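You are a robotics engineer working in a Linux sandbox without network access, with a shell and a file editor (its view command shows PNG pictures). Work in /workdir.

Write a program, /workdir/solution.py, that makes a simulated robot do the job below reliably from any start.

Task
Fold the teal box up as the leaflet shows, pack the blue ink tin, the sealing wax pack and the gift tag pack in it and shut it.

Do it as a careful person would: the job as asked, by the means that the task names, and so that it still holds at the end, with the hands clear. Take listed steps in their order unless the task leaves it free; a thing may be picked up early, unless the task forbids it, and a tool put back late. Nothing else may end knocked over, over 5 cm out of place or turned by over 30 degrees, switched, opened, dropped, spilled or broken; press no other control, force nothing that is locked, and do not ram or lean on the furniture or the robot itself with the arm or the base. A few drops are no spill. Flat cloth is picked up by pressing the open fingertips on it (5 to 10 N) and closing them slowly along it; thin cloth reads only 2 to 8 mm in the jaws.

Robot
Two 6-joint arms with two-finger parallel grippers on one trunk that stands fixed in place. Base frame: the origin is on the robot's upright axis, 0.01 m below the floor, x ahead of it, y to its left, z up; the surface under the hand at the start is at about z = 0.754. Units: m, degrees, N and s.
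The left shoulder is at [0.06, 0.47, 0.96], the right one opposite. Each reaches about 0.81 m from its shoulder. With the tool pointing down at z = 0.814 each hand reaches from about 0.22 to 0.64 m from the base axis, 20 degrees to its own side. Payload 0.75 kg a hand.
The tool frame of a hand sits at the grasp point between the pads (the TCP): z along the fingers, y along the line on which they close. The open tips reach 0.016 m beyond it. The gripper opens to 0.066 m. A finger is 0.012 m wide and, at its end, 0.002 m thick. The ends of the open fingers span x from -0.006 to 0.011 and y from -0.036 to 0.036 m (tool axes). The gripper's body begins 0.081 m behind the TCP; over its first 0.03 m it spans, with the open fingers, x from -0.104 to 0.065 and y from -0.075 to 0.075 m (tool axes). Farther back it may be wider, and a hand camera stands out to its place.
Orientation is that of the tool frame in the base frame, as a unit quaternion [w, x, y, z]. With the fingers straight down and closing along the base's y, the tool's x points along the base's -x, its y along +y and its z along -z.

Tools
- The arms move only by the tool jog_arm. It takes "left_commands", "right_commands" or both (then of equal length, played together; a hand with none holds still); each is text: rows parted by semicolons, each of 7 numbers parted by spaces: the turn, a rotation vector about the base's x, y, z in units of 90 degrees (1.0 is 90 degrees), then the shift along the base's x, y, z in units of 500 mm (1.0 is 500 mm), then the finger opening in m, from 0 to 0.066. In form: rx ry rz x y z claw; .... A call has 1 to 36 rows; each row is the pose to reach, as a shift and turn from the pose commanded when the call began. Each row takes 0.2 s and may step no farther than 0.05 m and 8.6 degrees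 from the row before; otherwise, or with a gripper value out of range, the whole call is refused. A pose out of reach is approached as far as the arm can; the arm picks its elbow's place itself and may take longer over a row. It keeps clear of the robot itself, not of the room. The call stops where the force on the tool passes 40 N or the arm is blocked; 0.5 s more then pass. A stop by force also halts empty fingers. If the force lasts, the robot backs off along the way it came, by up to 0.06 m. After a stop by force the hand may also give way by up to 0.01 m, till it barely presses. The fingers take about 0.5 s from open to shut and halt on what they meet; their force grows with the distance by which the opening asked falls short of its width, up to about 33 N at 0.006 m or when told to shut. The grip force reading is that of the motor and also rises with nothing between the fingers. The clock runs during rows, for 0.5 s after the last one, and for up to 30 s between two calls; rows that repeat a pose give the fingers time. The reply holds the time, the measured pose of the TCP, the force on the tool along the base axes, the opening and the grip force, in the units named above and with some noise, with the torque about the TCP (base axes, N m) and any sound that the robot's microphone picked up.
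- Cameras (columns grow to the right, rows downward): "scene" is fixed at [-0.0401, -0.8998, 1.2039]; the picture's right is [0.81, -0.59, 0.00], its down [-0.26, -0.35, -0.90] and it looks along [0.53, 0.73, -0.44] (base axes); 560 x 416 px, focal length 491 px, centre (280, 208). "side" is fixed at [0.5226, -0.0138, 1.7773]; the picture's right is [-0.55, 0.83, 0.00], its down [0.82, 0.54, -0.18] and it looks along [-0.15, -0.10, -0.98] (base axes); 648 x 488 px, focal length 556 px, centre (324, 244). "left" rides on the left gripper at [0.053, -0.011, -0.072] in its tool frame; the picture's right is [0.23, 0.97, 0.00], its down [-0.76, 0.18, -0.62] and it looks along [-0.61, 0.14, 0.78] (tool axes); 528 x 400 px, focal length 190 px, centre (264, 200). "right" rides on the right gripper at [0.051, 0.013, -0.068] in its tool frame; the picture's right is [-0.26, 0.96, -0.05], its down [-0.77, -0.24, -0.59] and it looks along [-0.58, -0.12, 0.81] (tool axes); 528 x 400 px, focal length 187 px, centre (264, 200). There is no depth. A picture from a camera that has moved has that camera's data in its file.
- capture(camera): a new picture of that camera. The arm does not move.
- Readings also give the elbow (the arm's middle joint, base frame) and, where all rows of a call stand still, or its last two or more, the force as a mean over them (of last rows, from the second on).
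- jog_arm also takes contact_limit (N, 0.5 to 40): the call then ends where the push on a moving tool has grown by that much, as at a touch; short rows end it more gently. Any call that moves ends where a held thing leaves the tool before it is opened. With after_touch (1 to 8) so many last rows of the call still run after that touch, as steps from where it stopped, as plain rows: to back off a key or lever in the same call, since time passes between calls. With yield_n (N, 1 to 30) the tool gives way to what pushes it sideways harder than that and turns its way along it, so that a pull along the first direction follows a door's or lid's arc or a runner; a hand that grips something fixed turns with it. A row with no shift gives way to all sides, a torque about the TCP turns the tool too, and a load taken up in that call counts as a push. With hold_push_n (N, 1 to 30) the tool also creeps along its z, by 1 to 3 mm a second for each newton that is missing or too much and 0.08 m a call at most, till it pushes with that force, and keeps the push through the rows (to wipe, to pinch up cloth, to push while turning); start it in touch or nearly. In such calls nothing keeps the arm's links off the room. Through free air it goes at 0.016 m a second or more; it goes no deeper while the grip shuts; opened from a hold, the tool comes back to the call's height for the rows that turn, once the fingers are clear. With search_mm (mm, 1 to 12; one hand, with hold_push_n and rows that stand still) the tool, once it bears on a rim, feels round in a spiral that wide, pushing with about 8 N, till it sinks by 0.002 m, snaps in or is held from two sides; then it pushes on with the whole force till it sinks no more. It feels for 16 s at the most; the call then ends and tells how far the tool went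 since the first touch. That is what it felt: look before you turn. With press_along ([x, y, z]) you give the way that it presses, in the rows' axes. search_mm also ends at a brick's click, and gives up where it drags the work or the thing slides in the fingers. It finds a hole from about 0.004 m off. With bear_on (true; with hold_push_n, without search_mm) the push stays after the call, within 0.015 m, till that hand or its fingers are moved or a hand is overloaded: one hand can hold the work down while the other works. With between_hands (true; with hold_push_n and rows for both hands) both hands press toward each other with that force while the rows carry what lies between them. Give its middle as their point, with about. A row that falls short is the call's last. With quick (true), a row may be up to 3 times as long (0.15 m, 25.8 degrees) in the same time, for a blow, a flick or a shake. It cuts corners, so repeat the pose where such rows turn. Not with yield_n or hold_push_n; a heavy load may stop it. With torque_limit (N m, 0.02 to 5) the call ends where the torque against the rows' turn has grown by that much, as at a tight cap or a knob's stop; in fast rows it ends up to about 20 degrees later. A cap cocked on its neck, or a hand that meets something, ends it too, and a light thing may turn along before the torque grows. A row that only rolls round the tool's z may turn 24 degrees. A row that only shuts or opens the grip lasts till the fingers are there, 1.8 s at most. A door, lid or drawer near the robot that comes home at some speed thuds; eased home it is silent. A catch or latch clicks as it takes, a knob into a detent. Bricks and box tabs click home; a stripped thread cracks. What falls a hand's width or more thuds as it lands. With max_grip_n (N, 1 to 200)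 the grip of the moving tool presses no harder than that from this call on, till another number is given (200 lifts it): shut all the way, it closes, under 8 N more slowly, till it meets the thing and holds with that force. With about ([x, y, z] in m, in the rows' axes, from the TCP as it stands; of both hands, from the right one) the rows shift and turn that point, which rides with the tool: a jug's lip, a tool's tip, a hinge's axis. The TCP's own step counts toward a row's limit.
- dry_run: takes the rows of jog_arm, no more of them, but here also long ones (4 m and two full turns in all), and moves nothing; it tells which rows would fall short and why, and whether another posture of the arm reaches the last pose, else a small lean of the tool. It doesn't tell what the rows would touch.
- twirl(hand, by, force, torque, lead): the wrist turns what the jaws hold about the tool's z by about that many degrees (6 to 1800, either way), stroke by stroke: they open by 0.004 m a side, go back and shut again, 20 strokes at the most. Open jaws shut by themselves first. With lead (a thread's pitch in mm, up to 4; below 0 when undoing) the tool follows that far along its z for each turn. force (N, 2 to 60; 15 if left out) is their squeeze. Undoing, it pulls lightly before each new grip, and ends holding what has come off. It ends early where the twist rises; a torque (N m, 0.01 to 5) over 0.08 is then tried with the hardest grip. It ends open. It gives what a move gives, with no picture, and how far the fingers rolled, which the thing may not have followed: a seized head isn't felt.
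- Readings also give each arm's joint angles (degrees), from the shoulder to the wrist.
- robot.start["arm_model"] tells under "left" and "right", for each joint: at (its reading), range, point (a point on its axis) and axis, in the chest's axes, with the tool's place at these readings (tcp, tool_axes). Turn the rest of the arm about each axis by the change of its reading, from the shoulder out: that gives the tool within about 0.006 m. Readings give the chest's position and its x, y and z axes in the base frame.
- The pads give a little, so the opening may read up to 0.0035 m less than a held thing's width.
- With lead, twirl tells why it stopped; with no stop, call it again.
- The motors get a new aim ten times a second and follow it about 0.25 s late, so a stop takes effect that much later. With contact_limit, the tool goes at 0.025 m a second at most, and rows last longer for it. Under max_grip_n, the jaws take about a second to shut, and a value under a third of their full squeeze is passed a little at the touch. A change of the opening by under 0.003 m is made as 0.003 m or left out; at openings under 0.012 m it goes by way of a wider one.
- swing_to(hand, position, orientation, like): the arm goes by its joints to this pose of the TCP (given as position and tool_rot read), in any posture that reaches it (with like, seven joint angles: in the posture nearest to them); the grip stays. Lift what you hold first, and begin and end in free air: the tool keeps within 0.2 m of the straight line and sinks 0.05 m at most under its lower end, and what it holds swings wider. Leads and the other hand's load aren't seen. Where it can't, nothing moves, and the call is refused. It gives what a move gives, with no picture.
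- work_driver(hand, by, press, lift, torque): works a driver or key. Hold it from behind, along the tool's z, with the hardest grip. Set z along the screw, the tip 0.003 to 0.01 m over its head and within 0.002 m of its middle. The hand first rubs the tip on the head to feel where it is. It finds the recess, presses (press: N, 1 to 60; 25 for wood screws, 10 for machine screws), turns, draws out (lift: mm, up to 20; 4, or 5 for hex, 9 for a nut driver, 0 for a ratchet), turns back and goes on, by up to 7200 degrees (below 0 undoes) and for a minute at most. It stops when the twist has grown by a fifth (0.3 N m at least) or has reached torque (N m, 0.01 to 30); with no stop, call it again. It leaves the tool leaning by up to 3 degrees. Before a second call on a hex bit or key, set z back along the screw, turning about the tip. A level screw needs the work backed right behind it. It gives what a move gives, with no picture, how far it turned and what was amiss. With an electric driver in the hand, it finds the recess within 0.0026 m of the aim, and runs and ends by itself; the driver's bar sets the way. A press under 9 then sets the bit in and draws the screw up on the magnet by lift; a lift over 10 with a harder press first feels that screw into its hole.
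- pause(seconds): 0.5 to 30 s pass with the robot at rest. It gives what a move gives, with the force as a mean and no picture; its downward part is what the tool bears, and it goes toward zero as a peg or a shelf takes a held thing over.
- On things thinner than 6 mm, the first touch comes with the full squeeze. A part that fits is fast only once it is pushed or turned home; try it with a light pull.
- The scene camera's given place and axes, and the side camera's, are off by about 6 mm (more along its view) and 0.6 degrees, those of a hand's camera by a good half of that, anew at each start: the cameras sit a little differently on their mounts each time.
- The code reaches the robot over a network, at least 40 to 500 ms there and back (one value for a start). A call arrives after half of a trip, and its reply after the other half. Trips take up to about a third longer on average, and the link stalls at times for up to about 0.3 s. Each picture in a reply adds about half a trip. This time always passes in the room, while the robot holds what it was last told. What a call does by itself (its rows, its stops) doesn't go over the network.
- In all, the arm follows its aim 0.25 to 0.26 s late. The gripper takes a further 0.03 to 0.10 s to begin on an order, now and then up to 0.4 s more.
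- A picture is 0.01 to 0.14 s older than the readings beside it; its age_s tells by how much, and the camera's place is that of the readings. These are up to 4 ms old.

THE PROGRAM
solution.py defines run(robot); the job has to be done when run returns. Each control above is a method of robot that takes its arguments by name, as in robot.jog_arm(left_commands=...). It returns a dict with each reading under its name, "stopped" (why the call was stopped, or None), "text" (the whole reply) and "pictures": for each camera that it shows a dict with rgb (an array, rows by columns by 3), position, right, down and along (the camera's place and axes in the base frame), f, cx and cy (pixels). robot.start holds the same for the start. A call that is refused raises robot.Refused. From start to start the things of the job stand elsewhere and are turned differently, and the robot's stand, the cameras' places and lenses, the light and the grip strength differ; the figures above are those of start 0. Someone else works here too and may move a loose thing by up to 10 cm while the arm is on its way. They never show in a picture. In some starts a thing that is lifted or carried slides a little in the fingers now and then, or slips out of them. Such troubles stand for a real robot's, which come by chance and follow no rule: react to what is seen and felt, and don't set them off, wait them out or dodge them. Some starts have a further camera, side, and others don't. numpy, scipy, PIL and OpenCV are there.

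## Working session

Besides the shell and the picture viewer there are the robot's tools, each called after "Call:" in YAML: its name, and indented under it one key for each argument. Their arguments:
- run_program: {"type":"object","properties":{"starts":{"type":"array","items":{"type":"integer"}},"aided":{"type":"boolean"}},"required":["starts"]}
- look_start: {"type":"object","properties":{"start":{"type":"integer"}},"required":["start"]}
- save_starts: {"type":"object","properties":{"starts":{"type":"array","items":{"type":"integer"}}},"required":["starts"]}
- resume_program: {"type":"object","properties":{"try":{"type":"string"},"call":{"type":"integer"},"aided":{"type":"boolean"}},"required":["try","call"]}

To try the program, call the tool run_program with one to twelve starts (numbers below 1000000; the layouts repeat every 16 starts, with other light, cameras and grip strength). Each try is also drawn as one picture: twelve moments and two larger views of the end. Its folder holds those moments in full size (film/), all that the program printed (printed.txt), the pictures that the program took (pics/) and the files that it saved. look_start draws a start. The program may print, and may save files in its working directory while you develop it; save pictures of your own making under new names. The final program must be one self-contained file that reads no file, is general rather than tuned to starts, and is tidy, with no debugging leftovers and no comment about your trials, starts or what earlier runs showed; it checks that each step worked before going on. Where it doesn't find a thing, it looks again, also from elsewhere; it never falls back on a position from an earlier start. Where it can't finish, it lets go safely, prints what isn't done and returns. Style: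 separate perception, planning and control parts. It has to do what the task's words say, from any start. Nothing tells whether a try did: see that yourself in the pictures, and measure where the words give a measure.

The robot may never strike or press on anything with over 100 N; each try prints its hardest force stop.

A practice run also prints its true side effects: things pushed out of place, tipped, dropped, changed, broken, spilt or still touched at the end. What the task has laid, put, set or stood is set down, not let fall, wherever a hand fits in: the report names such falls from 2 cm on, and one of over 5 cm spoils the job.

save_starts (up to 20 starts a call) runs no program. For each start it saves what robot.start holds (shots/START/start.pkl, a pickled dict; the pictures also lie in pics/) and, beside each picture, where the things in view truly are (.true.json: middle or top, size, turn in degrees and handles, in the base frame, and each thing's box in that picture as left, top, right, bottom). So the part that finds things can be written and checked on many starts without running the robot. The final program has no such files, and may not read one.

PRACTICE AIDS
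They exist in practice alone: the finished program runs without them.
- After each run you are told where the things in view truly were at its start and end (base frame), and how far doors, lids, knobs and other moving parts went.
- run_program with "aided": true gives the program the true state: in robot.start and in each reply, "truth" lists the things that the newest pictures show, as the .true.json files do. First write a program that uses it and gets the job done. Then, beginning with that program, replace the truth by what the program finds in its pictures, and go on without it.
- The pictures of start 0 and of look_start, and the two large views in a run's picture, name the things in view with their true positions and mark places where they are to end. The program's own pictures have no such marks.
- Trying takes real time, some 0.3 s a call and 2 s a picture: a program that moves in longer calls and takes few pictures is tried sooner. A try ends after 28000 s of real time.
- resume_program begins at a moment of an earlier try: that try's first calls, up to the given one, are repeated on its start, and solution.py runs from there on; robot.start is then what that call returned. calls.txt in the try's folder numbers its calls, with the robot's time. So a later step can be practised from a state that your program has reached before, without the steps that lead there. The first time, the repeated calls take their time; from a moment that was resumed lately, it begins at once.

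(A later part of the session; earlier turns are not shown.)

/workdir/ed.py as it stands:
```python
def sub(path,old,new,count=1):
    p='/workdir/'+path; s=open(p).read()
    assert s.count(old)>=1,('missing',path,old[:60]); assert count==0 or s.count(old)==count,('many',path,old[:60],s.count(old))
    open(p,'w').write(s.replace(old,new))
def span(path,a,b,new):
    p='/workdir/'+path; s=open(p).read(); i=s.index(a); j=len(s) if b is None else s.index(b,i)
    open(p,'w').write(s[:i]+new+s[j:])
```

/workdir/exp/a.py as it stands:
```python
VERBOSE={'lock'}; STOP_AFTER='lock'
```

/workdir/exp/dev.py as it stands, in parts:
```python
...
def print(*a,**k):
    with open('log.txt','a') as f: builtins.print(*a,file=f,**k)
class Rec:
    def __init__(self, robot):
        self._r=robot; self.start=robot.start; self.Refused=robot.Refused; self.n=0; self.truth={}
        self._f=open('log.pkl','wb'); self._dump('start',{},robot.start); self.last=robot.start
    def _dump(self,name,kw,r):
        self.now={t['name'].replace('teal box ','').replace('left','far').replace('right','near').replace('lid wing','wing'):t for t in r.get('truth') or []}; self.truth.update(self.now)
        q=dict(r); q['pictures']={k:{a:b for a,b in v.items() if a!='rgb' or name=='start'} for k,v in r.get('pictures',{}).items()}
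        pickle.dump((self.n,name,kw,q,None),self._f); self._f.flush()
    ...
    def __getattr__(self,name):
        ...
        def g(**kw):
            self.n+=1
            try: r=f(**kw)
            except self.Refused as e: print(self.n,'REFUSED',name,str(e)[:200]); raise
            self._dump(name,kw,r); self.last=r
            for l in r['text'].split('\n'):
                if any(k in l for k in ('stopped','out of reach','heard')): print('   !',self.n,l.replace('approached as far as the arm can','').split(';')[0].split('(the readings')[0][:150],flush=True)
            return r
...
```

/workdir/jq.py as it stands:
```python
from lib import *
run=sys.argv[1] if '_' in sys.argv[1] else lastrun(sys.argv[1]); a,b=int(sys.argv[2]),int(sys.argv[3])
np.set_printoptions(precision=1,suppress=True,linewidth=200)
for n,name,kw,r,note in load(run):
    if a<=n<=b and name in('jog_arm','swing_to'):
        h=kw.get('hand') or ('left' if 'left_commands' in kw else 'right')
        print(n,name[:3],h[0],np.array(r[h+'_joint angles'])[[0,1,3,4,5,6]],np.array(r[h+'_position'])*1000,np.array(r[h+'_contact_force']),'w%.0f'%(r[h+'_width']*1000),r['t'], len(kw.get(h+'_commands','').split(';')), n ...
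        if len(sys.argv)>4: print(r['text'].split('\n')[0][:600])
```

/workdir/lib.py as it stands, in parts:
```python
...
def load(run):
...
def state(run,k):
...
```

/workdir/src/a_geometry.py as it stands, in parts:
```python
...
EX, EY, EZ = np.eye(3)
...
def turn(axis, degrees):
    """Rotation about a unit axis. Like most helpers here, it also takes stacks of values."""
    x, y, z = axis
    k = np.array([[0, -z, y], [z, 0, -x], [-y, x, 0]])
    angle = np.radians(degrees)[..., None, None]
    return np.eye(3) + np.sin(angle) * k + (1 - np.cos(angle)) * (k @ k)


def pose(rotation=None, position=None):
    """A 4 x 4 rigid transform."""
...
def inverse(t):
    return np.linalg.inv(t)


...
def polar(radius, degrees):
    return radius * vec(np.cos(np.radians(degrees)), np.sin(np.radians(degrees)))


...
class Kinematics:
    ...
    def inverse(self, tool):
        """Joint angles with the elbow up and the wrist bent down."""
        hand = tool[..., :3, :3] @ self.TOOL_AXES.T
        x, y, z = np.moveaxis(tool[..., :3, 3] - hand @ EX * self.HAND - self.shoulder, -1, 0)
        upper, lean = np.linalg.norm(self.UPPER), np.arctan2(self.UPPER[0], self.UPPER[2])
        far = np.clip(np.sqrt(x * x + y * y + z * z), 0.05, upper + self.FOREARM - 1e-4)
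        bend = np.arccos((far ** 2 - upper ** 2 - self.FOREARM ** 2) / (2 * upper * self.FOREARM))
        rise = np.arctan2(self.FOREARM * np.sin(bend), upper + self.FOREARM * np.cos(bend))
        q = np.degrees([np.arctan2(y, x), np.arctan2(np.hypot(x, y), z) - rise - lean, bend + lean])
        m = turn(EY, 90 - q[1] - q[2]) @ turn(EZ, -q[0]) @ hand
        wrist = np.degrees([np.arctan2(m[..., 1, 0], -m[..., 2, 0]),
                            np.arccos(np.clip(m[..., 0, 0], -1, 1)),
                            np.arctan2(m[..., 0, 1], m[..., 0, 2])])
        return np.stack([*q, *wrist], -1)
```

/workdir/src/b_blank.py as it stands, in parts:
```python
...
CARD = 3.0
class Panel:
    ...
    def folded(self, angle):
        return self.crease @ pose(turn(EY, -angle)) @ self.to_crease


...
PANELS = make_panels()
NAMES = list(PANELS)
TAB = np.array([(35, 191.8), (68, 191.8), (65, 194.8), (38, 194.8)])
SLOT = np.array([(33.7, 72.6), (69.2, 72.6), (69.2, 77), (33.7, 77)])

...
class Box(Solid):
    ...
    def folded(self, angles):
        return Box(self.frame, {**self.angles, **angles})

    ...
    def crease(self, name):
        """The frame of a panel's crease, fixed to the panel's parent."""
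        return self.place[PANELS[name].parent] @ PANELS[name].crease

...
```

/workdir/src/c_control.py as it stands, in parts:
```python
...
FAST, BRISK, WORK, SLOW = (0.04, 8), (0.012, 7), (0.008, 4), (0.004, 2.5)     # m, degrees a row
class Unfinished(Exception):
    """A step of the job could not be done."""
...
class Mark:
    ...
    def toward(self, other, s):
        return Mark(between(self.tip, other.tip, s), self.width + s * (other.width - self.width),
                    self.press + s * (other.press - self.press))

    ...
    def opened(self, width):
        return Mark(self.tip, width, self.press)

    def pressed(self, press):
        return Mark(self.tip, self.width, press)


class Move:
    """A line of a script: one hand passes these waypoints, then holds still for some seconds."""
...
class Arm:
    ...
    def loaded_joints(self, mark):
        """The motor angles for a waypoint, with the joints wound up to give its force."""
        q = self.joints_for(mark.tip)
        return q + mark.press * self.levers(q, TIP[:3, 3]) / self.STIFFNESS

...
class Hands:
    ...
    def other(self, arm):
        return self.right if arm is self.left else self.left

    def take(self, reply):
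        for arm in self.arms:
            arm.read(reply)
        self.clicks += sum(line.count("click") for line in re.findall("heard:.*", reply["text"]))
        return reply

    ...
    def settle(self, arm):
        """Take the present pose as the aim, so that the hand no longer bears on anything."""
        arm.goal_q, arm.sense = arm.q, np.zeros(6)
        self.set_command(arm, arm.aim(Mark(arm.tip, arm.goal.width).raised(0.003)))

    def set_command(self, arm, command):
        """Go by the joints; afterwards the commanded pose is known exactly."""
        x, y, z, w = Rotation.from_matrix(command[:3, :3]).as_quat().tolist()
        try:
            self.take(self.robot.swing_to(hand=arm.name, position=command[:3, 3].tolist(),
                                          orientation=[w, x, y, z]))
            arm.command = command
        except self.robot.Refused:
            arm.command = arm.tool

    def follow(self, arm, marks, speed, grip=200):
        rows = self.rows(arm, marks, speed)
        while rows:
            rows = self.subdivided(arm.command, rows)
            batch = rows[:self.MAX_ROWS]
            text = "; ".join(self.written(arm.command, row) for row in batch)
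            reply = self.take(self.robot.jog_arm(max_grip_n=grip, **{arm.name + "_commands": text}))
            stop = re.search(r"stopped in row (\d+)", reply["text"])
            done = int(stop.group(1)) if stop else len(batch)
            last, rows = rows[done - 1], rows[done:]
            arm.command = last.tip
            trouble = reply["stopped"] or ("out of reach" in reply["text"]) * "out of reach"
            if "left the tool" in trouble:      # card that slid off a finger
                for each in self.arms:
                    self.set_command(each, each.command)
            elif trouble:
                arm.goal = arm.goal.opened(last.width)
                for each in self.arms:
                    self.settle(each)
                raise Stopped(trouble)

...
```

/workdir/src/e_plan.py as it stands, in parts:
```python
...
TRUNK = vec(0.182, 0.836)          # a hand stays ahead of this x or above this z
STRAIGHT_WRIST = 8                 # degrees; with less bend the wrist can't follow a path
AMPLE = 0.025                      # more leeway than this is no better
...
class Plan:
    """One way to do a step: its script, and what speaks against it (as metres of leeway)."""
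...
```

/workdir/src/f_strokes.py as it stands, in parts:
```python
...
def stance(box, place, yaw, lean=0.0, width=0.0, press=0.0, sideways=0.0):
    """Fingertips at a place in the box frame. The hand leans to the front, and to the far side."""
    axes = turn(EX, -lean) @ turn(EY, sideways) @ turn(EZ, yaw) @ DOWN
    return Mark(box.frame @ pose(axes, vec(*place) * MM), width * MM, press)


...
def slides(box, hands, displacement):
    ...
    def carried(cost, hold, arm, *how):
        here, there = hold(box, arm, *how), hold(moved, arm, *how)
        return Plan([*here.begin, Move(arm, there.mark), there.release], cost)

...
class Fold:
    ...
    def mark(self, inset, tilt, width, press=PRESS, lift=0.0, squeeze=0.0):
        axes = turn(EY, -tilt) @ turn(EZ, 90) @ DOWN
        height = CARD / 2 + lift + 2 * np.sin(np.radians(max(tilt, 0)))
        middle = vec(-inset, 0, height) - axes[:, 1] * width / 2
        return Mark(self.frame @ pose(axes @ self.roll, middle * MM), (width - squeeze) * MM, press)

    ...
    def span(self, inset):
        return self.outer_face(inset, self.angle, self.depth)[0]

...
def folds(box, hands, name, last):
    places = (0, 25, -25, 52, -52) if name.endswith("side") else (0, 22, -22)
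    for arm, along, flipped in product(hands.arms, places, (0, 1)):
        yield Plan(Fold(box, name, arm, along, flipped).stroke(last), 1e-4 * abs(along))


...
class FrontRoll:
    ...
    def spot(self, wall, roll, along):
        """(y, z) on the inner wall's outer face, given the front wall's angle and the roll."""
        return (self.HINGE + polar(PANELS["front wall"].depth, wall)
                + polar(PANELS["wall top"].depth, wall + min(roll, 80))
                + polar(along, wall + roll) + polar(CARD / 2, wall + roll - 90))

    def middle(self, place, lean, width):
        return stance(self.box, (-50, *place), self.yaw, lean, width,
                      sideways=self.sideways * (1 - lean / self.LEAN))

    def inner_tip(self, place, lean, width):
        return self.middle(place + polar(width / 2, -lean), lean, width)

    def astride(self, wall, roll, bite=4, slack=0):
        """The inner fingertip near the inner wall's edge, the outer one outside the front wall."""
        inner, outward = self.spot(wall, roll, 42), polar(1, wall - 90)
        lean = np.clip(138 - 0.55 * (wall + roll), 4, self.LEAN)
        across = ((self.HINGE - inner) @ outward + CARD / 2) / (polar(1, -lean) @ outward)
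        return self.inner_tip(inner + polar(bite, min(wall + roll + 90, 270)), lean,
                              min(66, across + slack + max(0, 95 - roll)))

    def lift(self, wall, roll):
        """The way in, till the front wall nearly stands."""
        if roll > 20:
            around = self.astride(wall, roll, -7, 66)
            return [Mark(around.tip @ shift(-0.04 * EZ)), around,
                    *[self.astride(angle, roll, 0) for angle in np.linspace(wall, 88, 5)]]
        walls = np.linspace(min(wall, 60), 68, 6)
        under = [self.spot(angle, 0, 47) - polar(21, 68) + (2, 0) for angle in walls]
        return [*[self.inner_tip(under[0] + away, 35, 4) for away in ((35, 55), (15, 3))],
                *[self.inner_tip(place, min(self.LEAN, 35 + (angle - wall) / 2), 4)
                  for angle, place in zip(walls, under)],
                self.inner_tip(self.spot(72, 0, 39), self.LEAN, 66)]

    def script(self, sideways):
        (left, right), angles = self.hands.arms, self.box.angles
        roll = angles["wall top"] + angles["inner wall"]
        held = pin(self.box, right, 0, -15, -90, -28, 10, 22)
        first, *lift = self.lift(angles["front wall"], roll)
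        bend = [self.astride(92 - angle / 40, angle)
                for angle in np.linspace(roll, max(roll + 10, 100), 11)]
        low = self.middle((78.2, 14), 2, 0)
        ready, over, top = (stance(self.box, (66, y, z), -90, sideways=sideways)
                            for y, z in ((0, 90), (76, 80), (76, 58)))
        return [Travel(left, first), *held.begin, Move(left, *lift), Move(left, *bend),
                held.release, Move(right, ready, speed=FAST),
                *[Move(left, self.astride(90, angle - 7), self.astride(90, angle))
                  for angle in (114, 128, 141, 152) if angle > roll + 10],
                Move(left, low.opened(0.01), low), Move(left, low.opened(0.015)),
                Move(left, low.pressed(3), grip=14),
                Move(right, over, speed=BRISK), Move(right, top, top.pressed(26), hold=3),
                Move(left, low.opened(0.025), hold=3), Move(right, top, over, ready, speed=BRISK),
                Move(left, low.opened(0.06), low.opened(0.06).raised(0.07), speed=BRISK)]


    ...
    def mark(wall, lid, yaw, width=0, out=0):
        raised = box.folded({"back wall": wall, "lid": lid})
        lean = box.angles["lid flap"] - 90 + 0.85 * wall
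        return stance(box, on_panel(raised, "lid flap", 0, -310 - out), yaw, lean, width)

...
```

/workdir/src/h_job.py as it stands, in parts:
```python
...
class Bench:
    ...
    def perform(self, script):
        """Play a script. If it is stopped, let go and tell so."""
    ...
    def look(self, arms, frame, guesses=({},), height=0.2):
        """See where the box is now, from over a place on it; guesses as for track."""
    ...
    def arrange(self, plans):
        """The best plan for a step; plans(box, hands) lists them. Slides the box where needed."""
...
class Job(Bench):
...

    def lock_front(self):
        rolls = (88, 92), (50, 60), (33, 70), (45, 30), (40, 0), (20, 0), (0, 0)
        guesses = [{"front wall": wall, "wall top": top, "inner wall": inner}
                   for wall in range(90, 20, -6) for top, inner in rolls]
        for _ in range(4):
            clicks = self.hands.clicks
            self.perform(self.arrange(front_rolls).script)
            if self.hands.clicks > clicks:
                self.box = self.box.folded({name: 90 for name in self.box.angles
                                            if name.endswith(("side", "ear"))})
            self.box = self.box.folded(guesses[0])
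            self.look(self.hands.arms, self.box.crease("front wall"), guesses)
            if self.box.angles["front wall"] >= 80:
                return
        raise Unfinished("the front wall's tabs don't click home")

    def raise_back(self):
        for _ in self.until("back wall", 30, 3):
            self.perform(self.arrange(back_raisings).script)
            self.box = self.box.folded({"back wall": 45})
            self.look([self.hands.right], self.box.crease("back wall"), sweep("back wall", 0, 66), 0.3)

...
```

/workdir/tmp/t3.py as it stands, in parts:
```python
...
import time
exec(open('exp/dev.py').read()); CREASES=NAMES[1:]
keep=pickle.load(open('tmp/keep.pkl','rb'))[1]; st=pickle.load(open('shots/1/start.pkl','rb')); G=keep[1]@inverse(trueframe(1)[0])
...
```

```bash
cd /workdir && ./py - <<'E'
from ed import *
f='src/f_strokes.py'
span(f,"    def middle(self, place, lean, width):","    def lift(",'''    def middle(self, place, lean, width):
        return stance(self.box, (-50, *place), self.yaw, lean, width,
                      sideways=self.sideways * (1 - lean / self.LEAN))

    def inner_tip(self, place, lean, width):
        return self.middle(place + polar(width / 2, -lean), lean, width)

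    def astride(self, wall, roll, slack=0):
        """The inner fingertip near the inner wall's edge, the outer one outside the front wall."""
        inner, outward = self.spot(wall, roll, 42), polar(1, wall - 90)
        lean = np.clip(138 - 0.55 * (wall + roll), 4, self.LEAN)
        across = ((self.HINGE - inner) @ outward + CARD / 2) / (polar(1, -lean) @ outward)
        return self.inner_tip(inner - polar(slack / 2, -lean), lean,
                              min(66, across + slack + max(0, 95 - roll)))

    def rolled(self, roll):
        wall = np.interp(roll, (0, 35, 70, 125, 152), (94, 93, 87, 87, 90))
        return self.astride(wall, roll).pressed(4 * np.sin(np.radians(roll)))

''')
sub(f,"self.astride(wall, roll, -7, 66)","self.astride(wall, roll, 18)")
sub(f,"self.astride(angle, roll, 0) for","self.astride(angle, roll) for")
span(f,"        bend = [self.astride(92","        low = self.middle",'''        bend = map(self.rolled, np.linspace(roll, max(roll + 10, 100), 11))
''')
sub(f,"self.astride(90, angle - 7), self.astride(90, angle)","self.rolled(angle - 7), self.rolled(angle)")
h='src/h_job.py'
span(h,"    def lock_front(self):","    def raise_back",'''    def lock_front(self):
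        locked = {name: 90 for name in self.box.angles
                  if name.endswith(("side", "ear")) or name in FRONT}
        sprung = [dict(zip(FRONT, (wall, *roll))) for wall in range(24, 70, 5)
                  for roll in ((50, 60), (33, 70), (45, 30), (40, 0), (20, 0), (0, 0))]
        for _ in range(4):
            clicks = self.hands.clicks
            self.perform(self.arrange(front_rolls).script)
            self.look(self.hands.arms, self.box.crease("front wall") @ pose(turn(EZ, 60)),
                      sprung + [locked])
            if self.box.angles["front wall"] >= 80:
                self.box = self.box.folded(locked)
                return
        raise Unfinished("the front wall's tabs don't click home")

''')
sub('src/b_blank.py','NAMES = list(PANELS)\n','NAMES = list(PANELS)\nFRONT = "front wall", "wall top", "inner wall"\n')
E
echo "VERBOSE={'lock','back wall','shut'}" > exp/a.py; ./mk a
```

```text
(no output)
```

Call:
resume_program:
  try: "051_start7"
  call: 233
  aided: true

```text
start 7: the program ran to its end; ended at 1103 s after 377 calls; force stops 0; side effects: none; picture: runs/054_start7/film.png
truly, at the start (base frame, m): teal box middle [0.454, -0.204, 0.75], turned 173.0 degrees; blue ink tin middle [0.536, 0.052, 0.762], turned -168.0 degrees; teal box inside top [0.453, -0.205, 0.752], turned 173.0 degrees; sealing wax pack middle [0.526, 0.165, 0.763], turned 176.0 degrees; gift tag pack middle [0.509, 0.238, 0.762], turned -3.0 degrees; teal box right side middle [0.334, -0.189, 0.75], turned to 0.0 degrees (shut 90.0, open 0.0); teal box right front ear middle [0.347, -0.082, 0.75], turned to -0.0 degrees (shut 90.0, open 0.0); picking tray middle [0.518, 0.139, 0.755], turned 6.0 degrees;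 teal box right back ear middle [0.321, -0.295, 0.75], turned to 0.0 degrees (shut 90.0, open 0.0); teal box inner wall middle [0.474, -0.037, 0.75], turned to -0.0 degrees (shut 90.0, open 0.0); teal box front wall middle [0.467, -0.096, 0.75], turned to -0.0 degrees (shut 90.0, open 0.0); teal box wall top middle [0.471, -0.066, 0.75], turned to -0.0 degrees (shut 90.0, open 0.0); teal box back wall middle [0.44, -0.311, 0.75], turned to -0.0 degrees (shut 90.0, open 0.0); teal box right lid wing middle [0.318, -0.403, 0.75], turned to 0.0 degrees (shut 90.0, open 0.0); teal box left side middle [0.573, -0.219, 0.75], turned to 0.0 degrees (shut 90.0, open 0.0); teal box left front ear middle [0.587, -0.112, 0.75], turned to -0.0 degrees (shut 90.0, open 0.0)
truly, at the end (base frame, m): teal box middle [0.359, -0.148, 0.751], turned 169.0 degrees; blue ink tin middle [0.536, 0.052, 0.762], turned -168.0 degrees; teal box inside top [0.359, -0.15, 0.752], turned 169.0 degrees; sealing wax pack middle [0.526, 0.165, 0.763], turned 176.0 degrees; gift tag pack middle [0.509, 0.238, 0.762], turned -3.0 degrees; teal box left lid wing middle [0.425, -0.38, 0.752], turned to 5.0 degrees (shut 90.0, open 0.0); teal box lid middle [0.318, -0.356, 0.75], turned to 0.0 degrees (shut 90.0, open 0.0); teal box lid flap middle [0.298, -0.452, 0.751], turned to 0.1 degrees (shut 90.0, open 0.0); teal box left back ear middle [0.408, -0.238, 0.777], turned to 90.1 degrees (shut 90.0, open 0.0); teal box back wall middle [0.338, -0.255, 0.75], turned to -0.0 degrees (shut 90.0, open 0.0); teal box right back ear middle [0.28, -0.212, 0.777], turned to 90.5 degrees (shut 90.0, open 0.0); teal box right lid wing middle [0.209, -0.337, 0.751], turned to 0.2 degrees (shut 90.0, open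 0.0); teal box left side middle [0.452, -0.167, 0.777], turned to 89.0 degrees (shut 90.0, open 0.0); teal box right side middle [0.266, -0.13, 0.777], turned to 89.0 degrees (shut 90.0, open 0.0); teal box wall top middle [0.374, -0.071, 0.804], turned to 86.5 degrees (shut 90.0, open 0.0); teal box left front ear middle [0.438, -0.084, 0.777], turned to 89.6 degrees (shut 90.0, open 0.0)
truly, parts that move: teal box right side turns from 90 (shut) to 0 (open) degrees: 0 at the start, 0 to 89.7 on the way, 89 at the end; teal box right front ear turns from 90 (shut) to 0 (open) degrees: -0 at the start, -0 to 141.5 on the way, 89.6 at the end; teal box right back ear turns from 90 (shut) to 0 (open) degrees: 0 at the start, 0 to 91.3 on the way, 90.5 at the end; teal box inner wall turns from 90 (shut) to 0 (open) degrees: -0 at the start, -0 to 122.7 on the way, 92.7 at the end; teal box front wall turns from 90 (shut) to 0 (open) degrees: -0 at the start, -0 to 97.6 on the way, 89.5 at the end; teal box wall top turns from 90 (shut) to 0 (open) degrees: -0 at the start, -0 to 86.7 on the way, 86.5 at the end; teal box back wall turns from 90 (shut) to 0 (open) degrees: -0 at the start, -2.7 to 0.6 on the way, -0 at the end; teal box right lid wing turns from 90 (shut) to 0 (open) degrees: 0 at the start, 0 to 0.2 on the way, 0.2 at the end
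fold the lid's wings | ar wing doesn't stay folded
   ! 608 right hand out of reach, : row 7 (row 7: joint 4 at its end (1 is at the shoulder)
```

```bash
cd /workdir && ./last 7 | cut -c1-140 | head -90
```

```text
#### runs/054_start7
== lock the front wall:  [l7 9 -> 380 -180 -10] [r13 25]     236   NS=88 NFE=84 NBE=91 FW=24 WT=1 FFE=84 FBE=91 FS=82 | box -4 -2 -0 | r e -
     237   NS=90 | box 3 57 -15 | r e 1 -1 1 w2 F -3 -6 4
     238   NS=82 | box 3 57 -15 | r e -1 0 -0 w30 F -0 -1 -4
  243 met 0.76 moved -3 -3 -0 err -1 2 0.6
 [l7 9]     246   | box 1 -1 -0 | r e -1 -1 -0 w10 F 0 1 22
     247   IW=5 WT=6 FW=64 | box 2 -3 -1 | l e 3 3 -2 w66 F 8 -6 -4
     248   NFE=101 WT=47 IW=44 FW=92 FFE=101 | box 2 -3 -1 | l e 7 2 5 w59 F -5 8 7
     249   | box 2 -3 -1 | r e 0 -1 1 w10 F 1 -1 -4
     250   | box 2 -3 -1 | r e -1 1 -0 w0 F -6 -5 1
     251   NFE=99 WT=43 IW=57 FS=83 FFE=100 | box 2 -5 -1 | l e 7 -1 10 w52 F -5 9 11
     252   NFE=97 WT=35 IW=76 FFE=97 | box 2 -5 -1 | l e 7 -3 14 w44 F -5 10 12
   ! 253 stopped in row 4 (left hand): the held thing left the tool
     255   NFE=89 IW=97 WT=42 FW=88 FS=85 NS=85 FFE=89 | box 2 -5 -1 | l e 5 -1 7 w35 F -5 8 7
   ! 256 stopped in row 3 (left hand): the held thing left the tool
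   ! 257 stopped (left hand): the held thing left the tool
     258   IW=106 | box 1 -6 -1 | l e 5 -2 6 w30 F -4 6 2
     259   IW=121 FW=90 WT=51 FS=87 NS=87 BW=-2 | box 5 -1 -1 tilt 2 | l e 8 -0 12 w12 F 5 -9 -4
     260   IW=119 WT=48 BW=1 | box 5 0 -1 tilt 1 | l e 7 -2 13 w16 F 9 -15 -4
     261   IW=123 WT=52 | box 4 -0 -1 | l e 6 0 10 w11 F 1 -2 5
     262   IW=121 WT=57 BW=-1 | box 4 -0 -0 tilt 1 | r e -0 1 -0 w0 F -8 -8 0
     264   IW=115 WT=65 | box 4 -0 -0 tilt 1 | r e -1 0 -0 w0 F 7 5 32
     266   WT=74 IW=98 FW=89 FS=88 NS=88 | box 4 -0 -0 | l e 8 -5 17 w25 F 4 -7 -3
     267   WT=61 IW=88 FS=87 NS=87 BW=-0 | box 4 -1 -0 | r e -0 0 -1 w0 F 8 6 -2
     268   IW=70 FS=82 NFE=85 WT=41 FW=52 FFE=84 NS=82 | box 2 -3 0 | l e 7 -3 15 w60 F 1 -0 -3
  273 met 0.81 moved 2 0 1 err -1 4 0.5 FW 53/52 WT 48/41 IW 60/70
 [l7 9]     277   | box 1 -3 -0 | r e -1 -1 -0 w10 F -3 -2 22
     278   WT=33 IW=57 NFE=125 FW=94 NS=81 FFE=124 | box 1 -3 -0 | l e 9 -6 38 w54 F -14 20 19
     279   WT=30 IW=53 NFE=142 FW=97 NS=78 FS=76 FFE=135 | box 2 -4 -1 | l e 10 -10 37 w49 F -8 11 18
     280   NFE=139 | box 2 -4 -0 | r e 1 -1 -1 w10 F 0 -1 -4
     281   NFE=137 NS=77 | box 2 -4 -0 | r e -1 0 -0 w0 F -6 -4 1
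     282   NFE=130 FFE=131 | box 3 -6 -0 | l e 10 -12 38 w45 F -6 8 16
     283   NFE=128 FFE=128 | box 4 -8 -0 | l e 11 -13 39 w36 F -5 7 15
     284   WT=28 IW=55 NFE=126 FFE=127 | box 4 -8 -0 | l e 10 -16 42 w33 F -1 0 15
     285   WT=38 NFE=114 IW=51 FW=89 FFE=115 | box 5 -15 0 | l e 12 -15 49 w0 F 4 -8 12
     286   IW=57 WT=40 NFE=89 FW=71 FFE=90 | box 6 -25 1 | l e 13 -14 50 w15 F 6 -9 1
     287   IW=61 NFE=83 FW=64 FS=78 FFE=83 NS=78 | box 5 -26 1 | l e 12 -15 49 w0 F -0 1 22
     288   | box 6 -26 1 | r e -1 1 -0 w0 F -9 -10 -1
     290   IW=54 WT=51 FW=60 FS=81 NS=81 BW=-2 | box 5 -26 1 tilt 1 | r e -1 2 -1 w0 F -2 -2 27
     292   WT=53 FW=59 BW=-3 | box 14 -35 6 tilt 4 | l e 12 -11 45 w25 F -7 13 6
     293   WT=47 IW=61 FS=82 NS=82 BW=-1 | box 14 -35 6 tilt 1 | r e -0 0 0 w0 F 8 7 -2
     294   IW=65 WT=41 NFE=85 FW=54 | box 12 -44 7 | l e 7 -4 14 w60 F -1 0 -4
  299 met 0.87 moved 12 -43 8 err -0 1 0.5 FW 53/54 WT 48/41 IW 58/65
 [l7 9 -> 380 -180 -10] [r19 25]     301   NS=88 NFE=86 FFE=82 | box -3 -3 -1 | r e -0 -1 0 w2 F -1 -2 3
     302   NS=90 | box -7 44 -9 | r e 1 -1 -0 w2 F -3 -5 2
     303   NS=82 NFE=85 | box -7 44 -9 | r e -0 -0 0 w30 F -0 -0 -4
  308 met 0.73 moved -2 -2 -0 err 0 0 0.4
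 [l7 9]     311   | box 0 0 -0 | r e -1 -1 -0 w10 F -3 -1 22
     312   IW=63 WT=36 NFE=88 FW=84 FFE=88 | box 0 -0 -0 | l e 13 3 14 w57 F -8 11 3
     313   IW=79 WT=32 | box 0 -0 -0 | l e 12 3 10 w51 F -7 11 4
     314   | box -0 -0 -0 | r e 1 -0 -0 w10 F 0 -0 -4
     315   WT=33 | box -1 -1 -0 | r e -0 -0 0 w0 F -7 -6 1
   ! 316 stopped in row 3 (left hand): the held thing left the tool
     318   IW=87 FW=87 WT=47 FS=86 NS=86 | box -4 -1 0 | l e 3 1 -2 w44 F -2 4 3
     319   IW=95 FW=88 WT=51 | box -5 -0 1 | l e -0 1 -3 w36 F -7 10 4
     320   IW=102 WT=52 | box -5 -1 1 | l e -0 0 -1 w28 F -6 13 3
     321   NFE=90 IW=118 FW=90 WT=61 FS=88 NS=88 FFE=90 | box -5 -1 0 | l e 0 -0 2 w9 F 8 -13 -3
     322   IW=112 WT=60 | box -6 4 0 | l e -1 2 1 w15 F -3 5 -1
     323   IW=118 WT=62 | box -7 -1 -0 | l e -1 1 1 w9 F -5 10 8
     324   | box -7 -1 -0 | r e -0 -0 -0 w0 F -10 -10 -0
   ! 326 heard: click, click
     326   IW=100 WT=80 | box -7 -0 -0 | r e -1 -1 -2 w0 F -0 -1 28
     328   IW=93 WT=87 | box -7 -0 -0 | l e 0 -3 3 w25 F 3 -6 -3
     329   | box -7 -0 -0 | r e -0 1 0 w0 F 8 7 -2
     330   | box -7 -0 -0 | l e -2 -1 0 w60 F -1 0 -3
  335 met 0.74 moved -7 2 0 err -1 2 0.4 FW 89/90 WT 90/86 IW 90/93
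MARK call 336 t 777.2
== fold the lid's wings:  [r9 10]   ! 341 right hand out of reach, : row 10 (row 10: joint 6 at its end (1 is at the shoulder)
   ! 346 right hand out of reach, : row 15 (row 15: joint 4 at its end (1 is at the shoulder)
   ! 350 right hand out of reach, : row 9 (row 9: joint 4 at its end (1 is at the shoulder)
   ! 355 right hand out of reach, : row 5 (row 5: joint 4 at its end (1 is at the shoulder)
  358 met 0.89 moved -13 31 -1 err 4 3 0.2 fwing 6/5
 [r7 12]   ! 360 right hand out of reach, : row 3 (row 3: joint 4 at its end (1 is at the shoulder)
   ! 365 right hand out of reach, : row 7 (row 7: joint 4 at its end (1 is at the shoulder)
   ! 369 right hand out of reach, : row 6 (row 6: joint 4 at its end (1 is at the shoulder)
   ! 374 right hand out of reach, : row 3 (row 3: joint 4 at its end (1 is at the shoulder)
  377 met 0.89 moved -0 0 0 err 4 3 0.2 fwing 5/5
 [r7 12]   ! 379 right hand out of reach, : row 3 (row 3: joint 4 at its end (1 is at the shoulder)
   ! 384 right hand out of reach, : row 9 (row 9: joint 4 at its end (1 is at the shoulder)
   ! 388 right hand out of reach, : row 6 (row 6: joint 4 at its end (1 is at the shoulder)
   ! 393 right hand out of reach, : row 3 (row 3: joint 4 at its end (1 is at the shoulder)
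  396 met 0.87 moved -0 0 0 err 3 3 0.2 fwing 7/5
 [r7 12]   ! 398 right hand out of reach, : row 3 (row 3: joint 4 at its end (1 is at the shoulder)
   ! 403 right hand out of reach, : row 9 (row 9: joint 4 at its end (1 is at the shoulder)
   ! 407 right hand out of reach, : row 6 (row 6: joint 4 at its end (1 is at the shoulder)
   ! 412 right hand out of reach, : row 3 (row 3: joint 4 at its end (1 is at the shoulder)
  415 met 0.89 moved -0 0 0 err 3 4 0.3 fwing 7/5
 [r7 12]   ! 417 right hand out of reach, : row 3 (row 3: joint 4 at its end (1 is at the shoulder)
   ! 422 right hand out of reach, : row 9 (row 9: joint 4 at its end (1 is at the shoulder)
   ! 426 right hand out of reach, : row 6 (row 6: joint 4 at its end (1 is at the shoulder)
```

```bash
cd /workdir && ./py jq.py 7 331 348; ./py - <<'E'
from lib import *
for n,name,kw,r,note in load('054_start7'):
    if n in (341,257) and name in('jog_arm','swing_to'): print(r['text'][:900] if n==257 else [l for l in r['text'].split('\n') if 'reach' in l])
J=state('054_start7',8); P=list(folds(J.box,J.hands,'far wing',161)); p=P[9]
for mv in p.script:
    for m in mv.marks: print(p.arm.loaded_joints(m).round(), end=' ')
    print()
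E
```

```text
331 jog l [ 17.  -19.9 119.2  -0.4  79.2  17.5] [ 304.5  397.1 1014.2] [ 6.2 -2.3  0.9] w64 771.6 19 [  7.9  22.4  10.3 -33.5 507.1 135.6]
332 jog r [ 38.6  34.1  74.4  -0.2  71.6 131.1] [ 452.6 -157.9  879.8] [ 8.2  5.3 -0.8] w66 773.0 4 [ -3.1 -21.8   4.4   2.4  46.7  27.2]
334 jog r [ 56.9  33.5  75.6  -0.2  71.1 149.3] [332.7 -53.4 879.3] [-2.6 -4.9 -0.8] w66 775.1 7 [   0.3    0.8   -0.  -120.8  107.5   -6.1]
337 jog r [  9.9  27.4 109.7   0.9  45.6 107.2] [ 439.  -402.2  779.4] [1.9 0.8 2.6] w66 781.4 13 [  -0.9    3.6   -4.8  106.  -355.4 -111.2]
338 jog r [  9.6  29.2 110.    1.2  43.5 106.3] [ 439.  -402.8  766.1] [-3.7  0.7 24.9] w65 783.6 7 [ -0.6   2.5   0.1 -12.1  -2.6 -26.7]
339 jog r [ 10.7  26.9 113.8  -1.4  38.4 109.5] [ 436.1 -402.1  768.6] [ 8.7  0.7 15.1] w60 786.4 11 [-0.8 -4.2  0.1 -4.5  3.8  5.9]
340 jog r [ 10.9  26.  115.4  -2.1  35.9 110.3] [ 435.1 -402.1  769.4] [ 8.5 -0.2 15. ] w59 787.8 1 [-0.4 -1.8  0.  -1.2 -0.   0.7]
341 jog r [ 17.2  19.2 133.2 -63.2  13.  174.4] [ 421.6 -399.9  776. ] [6.5 1.3 6.8] w43 790.4 13 [ -5.9 -33.    0.8 -19.3   3.1   6.4]
342 swi l [ 17.  -19.9 118.7  -0.4  79.9  17.4] [ 304.   396.9 1016.6] [-0.6 -0.6 -3.6] w64 791.2 1 [0. 0. 0. 0. 0. 0.]
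343 swi r [ 17.   18.6 133.5 119.4 -13.5  -7.9] [ 419.3 -402.5  777.8] [-0.1 -0.9 -4. ] w41 795.5 1 [0. 0. 0. 0. 0. 0.]
344 jog r [ 18.    4.9 134.1 148.7 -23.2 -37.7] [ 406.8 -400.   845. ] [ 0.7 -1.3 -3.5] w66 798.5 12 [  0.2   0.1  -0.4 -13.1   2.9  67.5]
345 jog l [ 17.  -20.1 119.1  -0.4  79.2  18. ] [ 304.7  396.8 1015.3] [ 4.2 -1.4  1.7] w64 799.5 2 [ 0.   0.7  0.9 -3.2  1.5 -8.2]
346 jog r [  17.3  -18.1  119.8  175.3  -76.8 -154.8] [ 315.5 -407.1 1003.9] [ 0.4 -0.1 -3.2] w66 803.2 17 [ -19.9   21.3   97.6 -108.9   -6.4  170.3]
347 swi l [ 17.  -20.1 118.5  -0.3  79.9  18. ] [ 304.7  396.4 1018.3] [-1.1 -0.3 -3.8] w64 804.0 1 [0. 0. 0. 0. 0. 0.]
348 swi r [  17.3  -18.1  119.3  175.2  -77.5 -154.9] [ 315.7 -407.4 1006.6] [ 0.6  0.1 -3.2] w66 804.8 1 [0. 0. 0. 0. 0. 0.]
t: 602.5
left_position: [0.3387, -0.1122, 0.7886]
left_tool_rot: [0.191, 0.073, 0.976, -0.077]
left_contact_force: [-1.0, 2.0, 0.7]
left_ft_torque: [0.01, 0.05, 0.02]
left_width: 0.0301
left_grasp_force: 0.4
left_joint angles: [69.3, 62.5, 0.0, 41.8, -18.6, 59.3, 67.9]
left_elbow: [0.1638, 0.1949, 1.0459]
right_position: [0.4479, -0.2015, 0.854]
right_tool_rot: [-0.147, 0.738, 0.648, -0.12]
right_contact_force: [2.3, 1.8, 0.7]
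right_ft_torque: [-0.02, 0.06, -0.04]
right_width: 0.0
right_grasp_force: 17.3
right_joint angles: [29.0, 42.2, 0.0, 67.8, 13.5, 87.5, 123.8]
right_elbow: [0.2752, -0.351, 1.1421]
chest position: [-0.0002, -0.0001, 0.96]
chest axes: [[1.0, 0.0, 0.0], [0.0, 1.0, 0.0], [0.0, 0.0, 1.0]]
stopped (left hand): the held thing left the tool; the commanded pose is now the measured one
['right hand out of reach, approached as far as the arm can: row 10 (row 10: joint 6 at its end (1 is at the shoulder); short by 0.004 m and 5.0 degrees)']
[ 10.  27. 110.   1.  46. 107.] 
[ 10.  29. 110.   1.  45. 107.] [ 10.  29. 110.   1.  44. 107.] [ 10.  29. 110.   1.  44. 107.] [ 10.  31. 111.   1.  44. 107.] 
[ 10.  31. 111.   1.  44. 107.] [ 11.  29. 115.  -1.  39. 109.] 
[ 11.  28. 117.  -3.  36. 111.] 
[ 12.  26. 120.  -6.  31. 115.] [ 13.  24. 124. -12.  25. 122.] [ 15.  22. 128. -24.  19. 134.] [ 16.  21. 132. -45.  15. 157.] [  18.   21.  136.  -78.   13. -169.] [  20.   21.  139. -107.   16. -138.] [  22.   21.  142. -123.   22. -120.] 
[  21.   20.  141. -122.   22. -122.] [ 15.  21. 127. -24.  19. 134.] [ 10.  28. 112.  -1.  40. 108.] [ 10.  28. 112.  -1.  40. 108.] [ 10.  27. 112.  -1.  42. 108.] [ 10.  20. 111.  -0.  49. 108.] 
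```

```bash
cd /workdir && ./py - <<'E'
from ed import *
a='src/a_geometry.py'
span(a,"        wrist = np.degrees([np.arctan2",None,'''        twist, pitch, roll = np.degrees([np.arctan2(m[..., 1, 0], -m[..., 2, 0]),
                                         np.arccos(np.clip(m[..., 0, 0], -1, 1)),
                                         np.arctan2(m[..., 0, 1], m[..., 0, 2])])
        return np.stack([*q, twist, pitch, (twist + roll + 180) % 360 - 180 - twist], -1)
''')
c='src/c_control.py'
span(c,"    def set_command(","    def follow(",'''    def set_command(self, arm, command):
        """Go by the joints; afterwards the commanded pose is known exactly."""
        x, y, z, w = Rotation.from_matrix(command[:3, :3]).as_quat().tolist()
        readings = arm.kin.inverse(command) * np.where((1, 0, 0, 1, 0, 1), -arm.side, 1)
        with suppress(self.robot.Refused):
            for _ in range(3):
                if not self.take(self.robot.swing_to(
                        hand=arm.name, position=command[:3, 3].tolist(), orientation=[w, x, y, z],
                        like=np.insert(readings, 2, 0).tolist()))["stopped"]:
                    arm.command = command
                    return
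        arm.command = arm.tool

''')
sub(c,'''                for each in self.arms:
                    self.set_command(each, each.command)''','''                for each in (arm, self.other(arm)):
                    self.set_command(each, each.command)''')
sub(c,'''                for each in self.arms:
                    self.settle(each)''','''                for each in (arm, self.other(arm)):
                    self.settle(each)''')
f='src/f_strokes.py'
sub(f,"        return Plan([*here.begin, Move(arm, there.mark), there.release], cost)","""        way = [here.mark.toward(there.mark, k / 6) for k in range(1, 7)]
        return Plan([*here.begin, Move(arm, *way), there.release], cost)""")
span(f,"                Move(left, low.opened(0.01), low),","                Move(left, low.opened(0.025), hold=3)",'''                Move(left, low.opened(0.01), low), Move(left, low.opened(0.014).pressed(3)),
                Move(right, over, speed=BRISK), Move(right, top, top.pressed(25)),
                Move(left, low, grip=14), Move(left, low.opened(0.013)), Move(left, low),
''')
sub('src/e_plan.py',"STRAIGHT_WRIST = 8 ","STRAIGHT_WRIST = 9 ")
v='exp/dev.py'
sub(v,"            self._dump(name,kw,r); self.last=r\n","            self._dump(name,kw,r); self.last=r; self.bad+='out of reach' in r['text']\n            if self.bad==6: self.bad+=1; raise RuntimeError('too many out of reach')\n")
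sub(v,"self.n=0; self.truth={}","self.n=self.bad=0; self.truth={}")
E
./mk a
```

```text
(no output)
```

Call:
resume_program:
  try: "051_start7"
  call: 233
  aided: true

```text
start 7: the program ran to its end; ended at 876 s after 138 calls; force stops 0; side effects: none; picture: runs/055_start7/film.png
truly, at the start (base frame, m): teal box middle [0.454, -0.204, 0.75], turned 173.0 degrees; blue ink tin middle [0.536, 0.052, 0.762], turned -168.0 degrees; teal box inside top [0.453, -0.205, 0.752], turned 173.0 degrees; sealing wax pack middle [0.526, 0.165, 0.763], turned 176.0 degrees; gift tag pack middle [0.509, 0.238, 0.762], turned -3.0 degrees; teal box right side middle [0.334, -0.189, 0.75], turned to 0.0 degrees (shut 90.0, open 0.0); teal box right front ear middle [0.347, -0.082, 0.75], turned to -0.0 degrees (shut 90.0, open 0.0); picking tray middle [0.518, 0.139, 0.755], turned 6.0 degrees; teal box right back ear middle [0.321, -0.295, 0.75], turned to 0.0 degrees (shut 90.0, open 0.0); teal box inner wall middle [0.474, -0.037, 0.75], turned to -0.0 degrees (shut 90.0, open 0.0); teal box front wall middle [0.467, -0.096, 0.75], turned to -0.0 degrees (shut 90.0, open 0.0); teal box wall top middle [0.471, -0.066, 0.75], turned to -0.0 degrees (shut 90.0, open 0.0); teal box back wall middle [0.44, -0.311, 0.75], turned to -0.0 degrees (shut 90.0, open 0.0); teal box right lid wing middle [0.318, -0.403, 0.75], turned to 0.0 degrees (shut 90.0, open 0.0); teal box left side middle [0.573, -0.219, 0.75], turned to 0.0 degrees (shut 90.0, open 0.0); teal box left front ear middle [0.587, -0.112, 0.75], turned to -0.0 degrees (shut 90.0, open 0.0)
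truly, at the end (base frame, m): teal box middle [0.364, -0.189, 0.75], turned 170.0 degrees; blue ink tin middle [0.536, 0.052, 0.762], turned -168.0 degrees; teal box inside top [0.364, -0.19, 0.752], turned 170.0 degrees; sealing wax pack middle [0.526, 0.165, 0.763], turned 176.0 degrees; gift tag pack middle [0.509, 0.238, 0.762], turned -3.0 degrees; teal box lid middle [0.327, -0.397, 0.75], turned to -0.0 degrees (shut 90.0, open 0.0); teal box right back ear middle [0.283, -0.253, 0.781], turned to 90.4 degrees (shut 90.0, open 0.0); teal box right lid wing middle [0.218, -0.38, 0.751], turned to 0.5 degrees (shut 90.0, open 0.0); teal box lid flap middle [0.309, -0.493, 0.751], turned to 0.1 degrees (shut 90.0, open 0.0); teal box back wall middle [0.345, -0.295, 0.75], turned to -0.0 degrees (shut 90.0, open 0.0); teal box left back ear middle [0.418, -0.278, 0.781], turned to 90.0 degrees (shut 90.0, open 0.0); teal box left lid wing middle [0.434, -0.419, 0.751], turned to 0.5 degrees (shut 90.0, open 0.0); teal box right side middle [0.268, -0.171, 0.777], turned to 82.4 degrees (shut 90.0, open 0.0); teal box left side middle [0.461, -0.206, 0.777], turned to 82.0 degrees (shut 90.0, open 0.0); teal box inner wall middle [0.381, -0.098, 0.812], turned to 70.7 degrees (shut 90.0, open 0.0); teal box right front ear middle [0.311, -0.097, 0.781], turned to 84.9 degrees (shut 90.0, open 0.0)
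truly, parts that move: teal box right side turns from 90 (shut) to 0 (open) degrees: 0 at the start, 0 to 92 on the way, 82.4 at the end; teal box right front ear turns from 90 (shut) to 0 (open) degrees: -0 at the start, -0 to 124.7 on the way, 84.9 at the end; teal box right back ear turns from 90 (shut) to 0 (open) degrees: 0 at the start, 0 to 91.3 on the way, 90.4 at the end; teal box inner wall turns from 90 (shut) to 0 (open) degrees: -0 at the start, -0 to 122.5 on the way, 70.7 at the end; teal box front wall turns from 90 (shut) to 0 (open) degrees: -0 at the start, -0 to 91.8 on the way, 52 at the end; teal box wall top turns from 90 (shut) to 0 (open) degrees: -0 at the start, -0 to 70.4 on the way, 28.3 at the end; teal box back wall turns from 90 (shut) to 0 (open) degrees: -0 at the start, -1.8 to 1.9 on the way, -0 at the end; teal box right lid wing turns from 90 (shut) to 0 (open) degrees: 0 at the start, 0 to 0.5 on the way, 0.5 at the end
lock the front wall | -4
  369 met 0.83 moved -12 -8 0 err -1 2 0.2 FW 52/52 WT 32/28 IW 68/71

FAILED the front wall's tabs don't click home
```

```bash
cd /workdir && ./last 7 | cut -c1-140 | tail -n +12 | head -80
```

```text
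     252   NFE=99 WT=37 IW=69 FS=83 FFE=99 | box 2 -5 -1 | l e 9 -4 17 w44 F -5 11 14
   ! 253 stopped in row 4 (left hand): the held thing left the tool
     255   NFE=89 IW=96 WT=44 FW=88 FS=85 NS=85 FFE=89 | box 2 -8 -1 | l e 5 -2 6 w37 F -1 3 6
   ! 256 stopped in row 3 (left hand): the held thing left the tool
     258   IW=105 WT=46 | box 1 -4 -1 | l e 4 -1 5 w28 F -5 9 6
     259   IW=122 FW=91 WT=56 FS=87 NS=87 BW=-2 | box -1 -2 -1 tilt 2 | l e 1 -0 7 w8 F 1 -2 0
     260   IW=121 WT=51 BW=-0 | box -2 2 -1 | l e -1 1 -2 w15 F -1 3 5
     261   | box -2 2 -1 | r e -1 -0 0 w0 F -9 -10 0
     262   IW=105 WT=70 | box -2 2 -1 | r e -1 -0 -1 w0 F -4 -4 28
     263   | box -2 2 -1 | l e -3 2 -7 w13 F 1 0 -7
     264   IW=108 | box -0 0 1 | l e 1 -2 3 w14 F 8 -12 -5
     265   | box 1 -1 1 | l e 1 -2 3 w10 F 1 -0 1
     267   | box 1 -1 1 | l e 1 -1 3 w25 F 0 -1 -3
     268   IW=100 FW=89 WT=58 | box -0 5 0 | r e -0 -0 -0 w0 F 8 6 -2
     269   IW=70 NFE=85 WT=39 FS=82 FW=52 FFE=84 NS=82 | box -1 -5 1 | l e -1 -1 0 w60 F 0 -0 -4
  274 met 0.80 moved -2 -2 1 err -1 3 0.3 FW 52/52 WT 46/39 IW 60/70
 [l7 9]     278   | box 1 -2 -0 | r e -2 0 -0 w10 F -1 -1 25
     279   NFE=121 FW=82 NS=89 FS=90 FFE=123 | box 1 -2 -0 | l e 3 1 5 w57 F -9 13 7
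     280   NFE=125 IW=78 WT=32 FW=85 NS=92 FS=92 FFE=126 | box 1 -2 -0 | l e 4 -2 7 w55 F -4 9 9
     281   | box 1 -2 -0 | r e -1 1 -0 w10 F -0 -1 -5
     282   FFE=124 | box 1 -2 -0 | r e 1 -1 0 w0 F -7 -6 1
     283   NFE=122 IW=87 WT=23 FFE=123 | box 2 -5 -1 | l e 5 -5 14 w51 F -2 5 12
     284   IW=93 WT=18 | box 3 -6 -0 | l e 5 -9 22 w49 F -6 10 14
     285   NFE=121 IW=98 WT=12 FW=86 FFE=121 | box 3 -6 -0 | l e 5 -12 28 w48 F -4 5 15
     286   NFE=116 IW=102 WT=11 FW=85 FFE=116 | box 2 -2 -0 | l e 4 -15 33 w46 F 4 -10 8
     287   | box 2 -2 -1 | l e 4 -15 33 w46 F -2 1 21
     288   NFE=114 FFE=114 | box 2 -2 -1 | r e -0 -0 0 w0 F -5 -6 0
     289   NFE=113 FFE=113 IW=104 | box 2 -2 -1 | r e -1 1 2 w0 F -3 -3 29
     290   IW=99 WT=16 FW=83 | box 2 -2 -1 | l e 4 -13 33 w45 F 2 -8 8
     291   NFE=107 FFE=107 IW=107 WT=11 | box 3 -3 0 | l e 5 -12 33 w39 F 0 -3 2
     292   NFE=102 FFE=102 IW=110 FW=85 | box 5 -4 1 | l e 5 -12 33 w32 F 1 -4 1
     294   NFE=97 FFE=97 WT=31 IW=96 | box 6 -5 2 | l e 5 -11 33 w29 F -2 3 -0
     295   NFE=89 WT=39 IW=106 FW=88 FS=88 NS=88 FFE=89 | box 7 -10 1 | r e -0 -0 -0 w0 F 10 7 -2
     296   IW=70 NFE=85 FS=82 WT=31 FW=52 FFE=84 NS=82 | box -1 -0 1 | l e -2 -2 0 w60 F -1 -0 -4
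  301 met 0.85 moved -2 2 2 err -1 2 0.5 FW 52/52 WT 32/31 IW 68/70
 [l7 9]     305   | box 1 -1 -0 | r e -1 -2 -0 w10 F -2 -2 26
     306   NFE=88 IW=76 FW=80 FS=84 FFE=106 | box 1 -1 -0 | l e 4 2 3 w60 F -5 9 4
   ! 307 stopped in row 11 (left hand): the held thing left the tool
     309   IW=87 FW=84 NS=84 FS=90 | box 1 -1 -0 | l e 4 2 -0 w53 F -4 6 4
     310   WT=33 FFE=89 FS=85 | box 1 -1 -0 | r e 0 -0 -0 w10 F 1 -2 -4
     311   | box 0 -1 -0 | r e 0 -1 -0 w0 F -7 -6 0
     312   IW=90 WT=36 NS=86 | box -2 2 0 | l e 0 3 -6 w52 F -6 9 3
   ! 313 stopped in row 4 (left hand): the held thing left the tool
     315   NFE=89 IW=98 FW=87 WT=40 FS=87 | box -2 -0 0 | l e -0 1 -6 w42 F -6 9 2
     316   IW=104 WT=42 NS=87 | box -2 -2 1 | l e -1 1 -3 w36 F -6 11 2
     317   IW=109 FW=89 WT=46 | box -2 -2 0 | l e -1 -0 -1 w28 F -6 12 4
     318   IW=121 FW=90 WT=58 FFE=90 BW=-2 | box -0 -2 0 tilt 2 | l e 1 -0 2 w8 F 8 -15 -3
     319   WT=55 BW=-0 | box -2 3 0 | l e -1 2 -4 w12 F 1 4 4
     320   IW=120 | box -2 3 0 | r e -1 -1 -0 w0 F -9 -8 0
     321   IW=106 WT=70 FS=88 | box -3 3 0 | r e -1 -1 -3 w0 F 2 2 28
     322   | box -2 3 0 | l e -3 3 -7 w12 F -2 4 -5
     323   IW=115 WT=60 | box 3 1 1 tilt 2 | l e 1 -2 2 w14 F 3 -2 -4
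     324   IW=119 WT=61 | box 4 -1 2 tilt 2 | l e 1 -1 2 w9 F 4 -6 -4
     326   IW=107 FW=89 WT=52 | box 3 6 1 tilt 1 | l e 1 -1 4 w26 F 2 -1 0
     327   | box 3 6 1 tilt 1 | r e 1 -0 -0 w0 F 8 6 -2
     328   IW=71 NFE=85 WT=36 FS=82 FW=52 FFE=84 NS=82 | box 4 -9 2 | l e -2 -1 -0 w60 F 0 -1 -4
  333 met 0.83 moved 3 -7 3 err -1 2 0.5 FW 53/52 WT 34/36 IW 69/71
 [l7 9 -> 380 -180 -10] [r19 25]     335   NS=88 | box -0 -3 -1 | r e 2 -0 -0 w2 F 1 -1 5
     336   NS=90 NFE=87 | box 1 7 -6 | r e 0 -1 0 w2 F -2 -5 2
     337   NS=82 NFE=85 | box 1 7 -6 | r e 1 -1 -0 w30 F 1 0 -3
  342 met 0.70 moved -3 -1 -0 err -0 2 0.6
 [l7 9]     345   | box 0 -2 -1 | r e -1 -1 -0 w10 F -1 0 22
     346   NFE=115 IW=72 FW=81 NS=87 FS=88 FFE=118 | box 0 -2 -1 | l e 4 2 4 w57 F -9 12 8
     347   NFE=121 IW=78 WT=31 FW=86 NS=90 FS=91 FFE=125 | box 0 -2 -1 | l e 4 -2 6 w56 F -5 7 7
     348   | box 0 -2 -1 | r e 0 -0 -0 w10 F 0 -1 -4
     349   IW=79 FFE=124 | box 0 -2 -0 | r e 0 -0 -1 w0 F -7 -5 1
     350   NFE=85 FW=51 IW=71 WT=33 FS=82 NS=82 FFE=84 | box -0 -10 0 | l e -2 3 -9 w52 F -7 8 2
     351   FW=48 IW=88 WT=27 FFE=87 | box 1 -14 1 tilt 4 | l e -2 2 -7 w48 F -7 10 2
     352   NFE=96 FW=56 IW=94 WT=20 FFE=97 | box 1 -14 2 tilt 8 | l e -3 -1 -2 w47 F -6 11 3
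     353   NFE=104 FS=84 FW=62 FFE=106 NS=84 BW=2 | box -1 -14 1 tilt 11 | l e -3 -5 3 w47 F -6 10 5
     354   NFE=108 FS=85 FW=64 FFE=109 NS=85 | box -1 -6 -0 tilt 11 | l e -0 -6 7 w47 F 8 -14 -2
     355   IW=96 BW=0 | box -12 -1 -1 | l e -2 1 -3 w46 F 2 -3 4
     356   | box -12 -1 -1 | r e -0 -0 -0 w0 F -9 -10 0
     357   NFE=102 FW=59 FFE=103 WT=24 FS=90 NS=90 | box -12 -4 -1 | r e -2 1 -3 w0 F 5 6 27
     358   | box -12 -4 -0 tilt 2 | l e -1 2 -1 w46 F -4 10 -6
     359   | box -12 -4 -0 tilt 2 | l e -1 2 -1 w46 F 3 -5 -6
     360   NFE=101 FFE=102 | box -12 -4 -0 tilt 2 | l e -1 2 -1 w46 F 3 -5 -6
     362   NFE=99 FFE=100 | box -12 -4 -0 tilt 2 | l e -1 1 -1 w46 F 2 -5 -7
     363   NFE=93 FW=57 FFE=93 | box -11 -7 -1 tilt 2 | r e -0 -1 -0 w0 F 5 6 -2
     364   IW=71 WT=28 NFE=85 FS=82 FW=52 FFE=84 NS=82 | box -11 -10 -0 | l e 0 -1 -0 w60 F 0 0 -4
```

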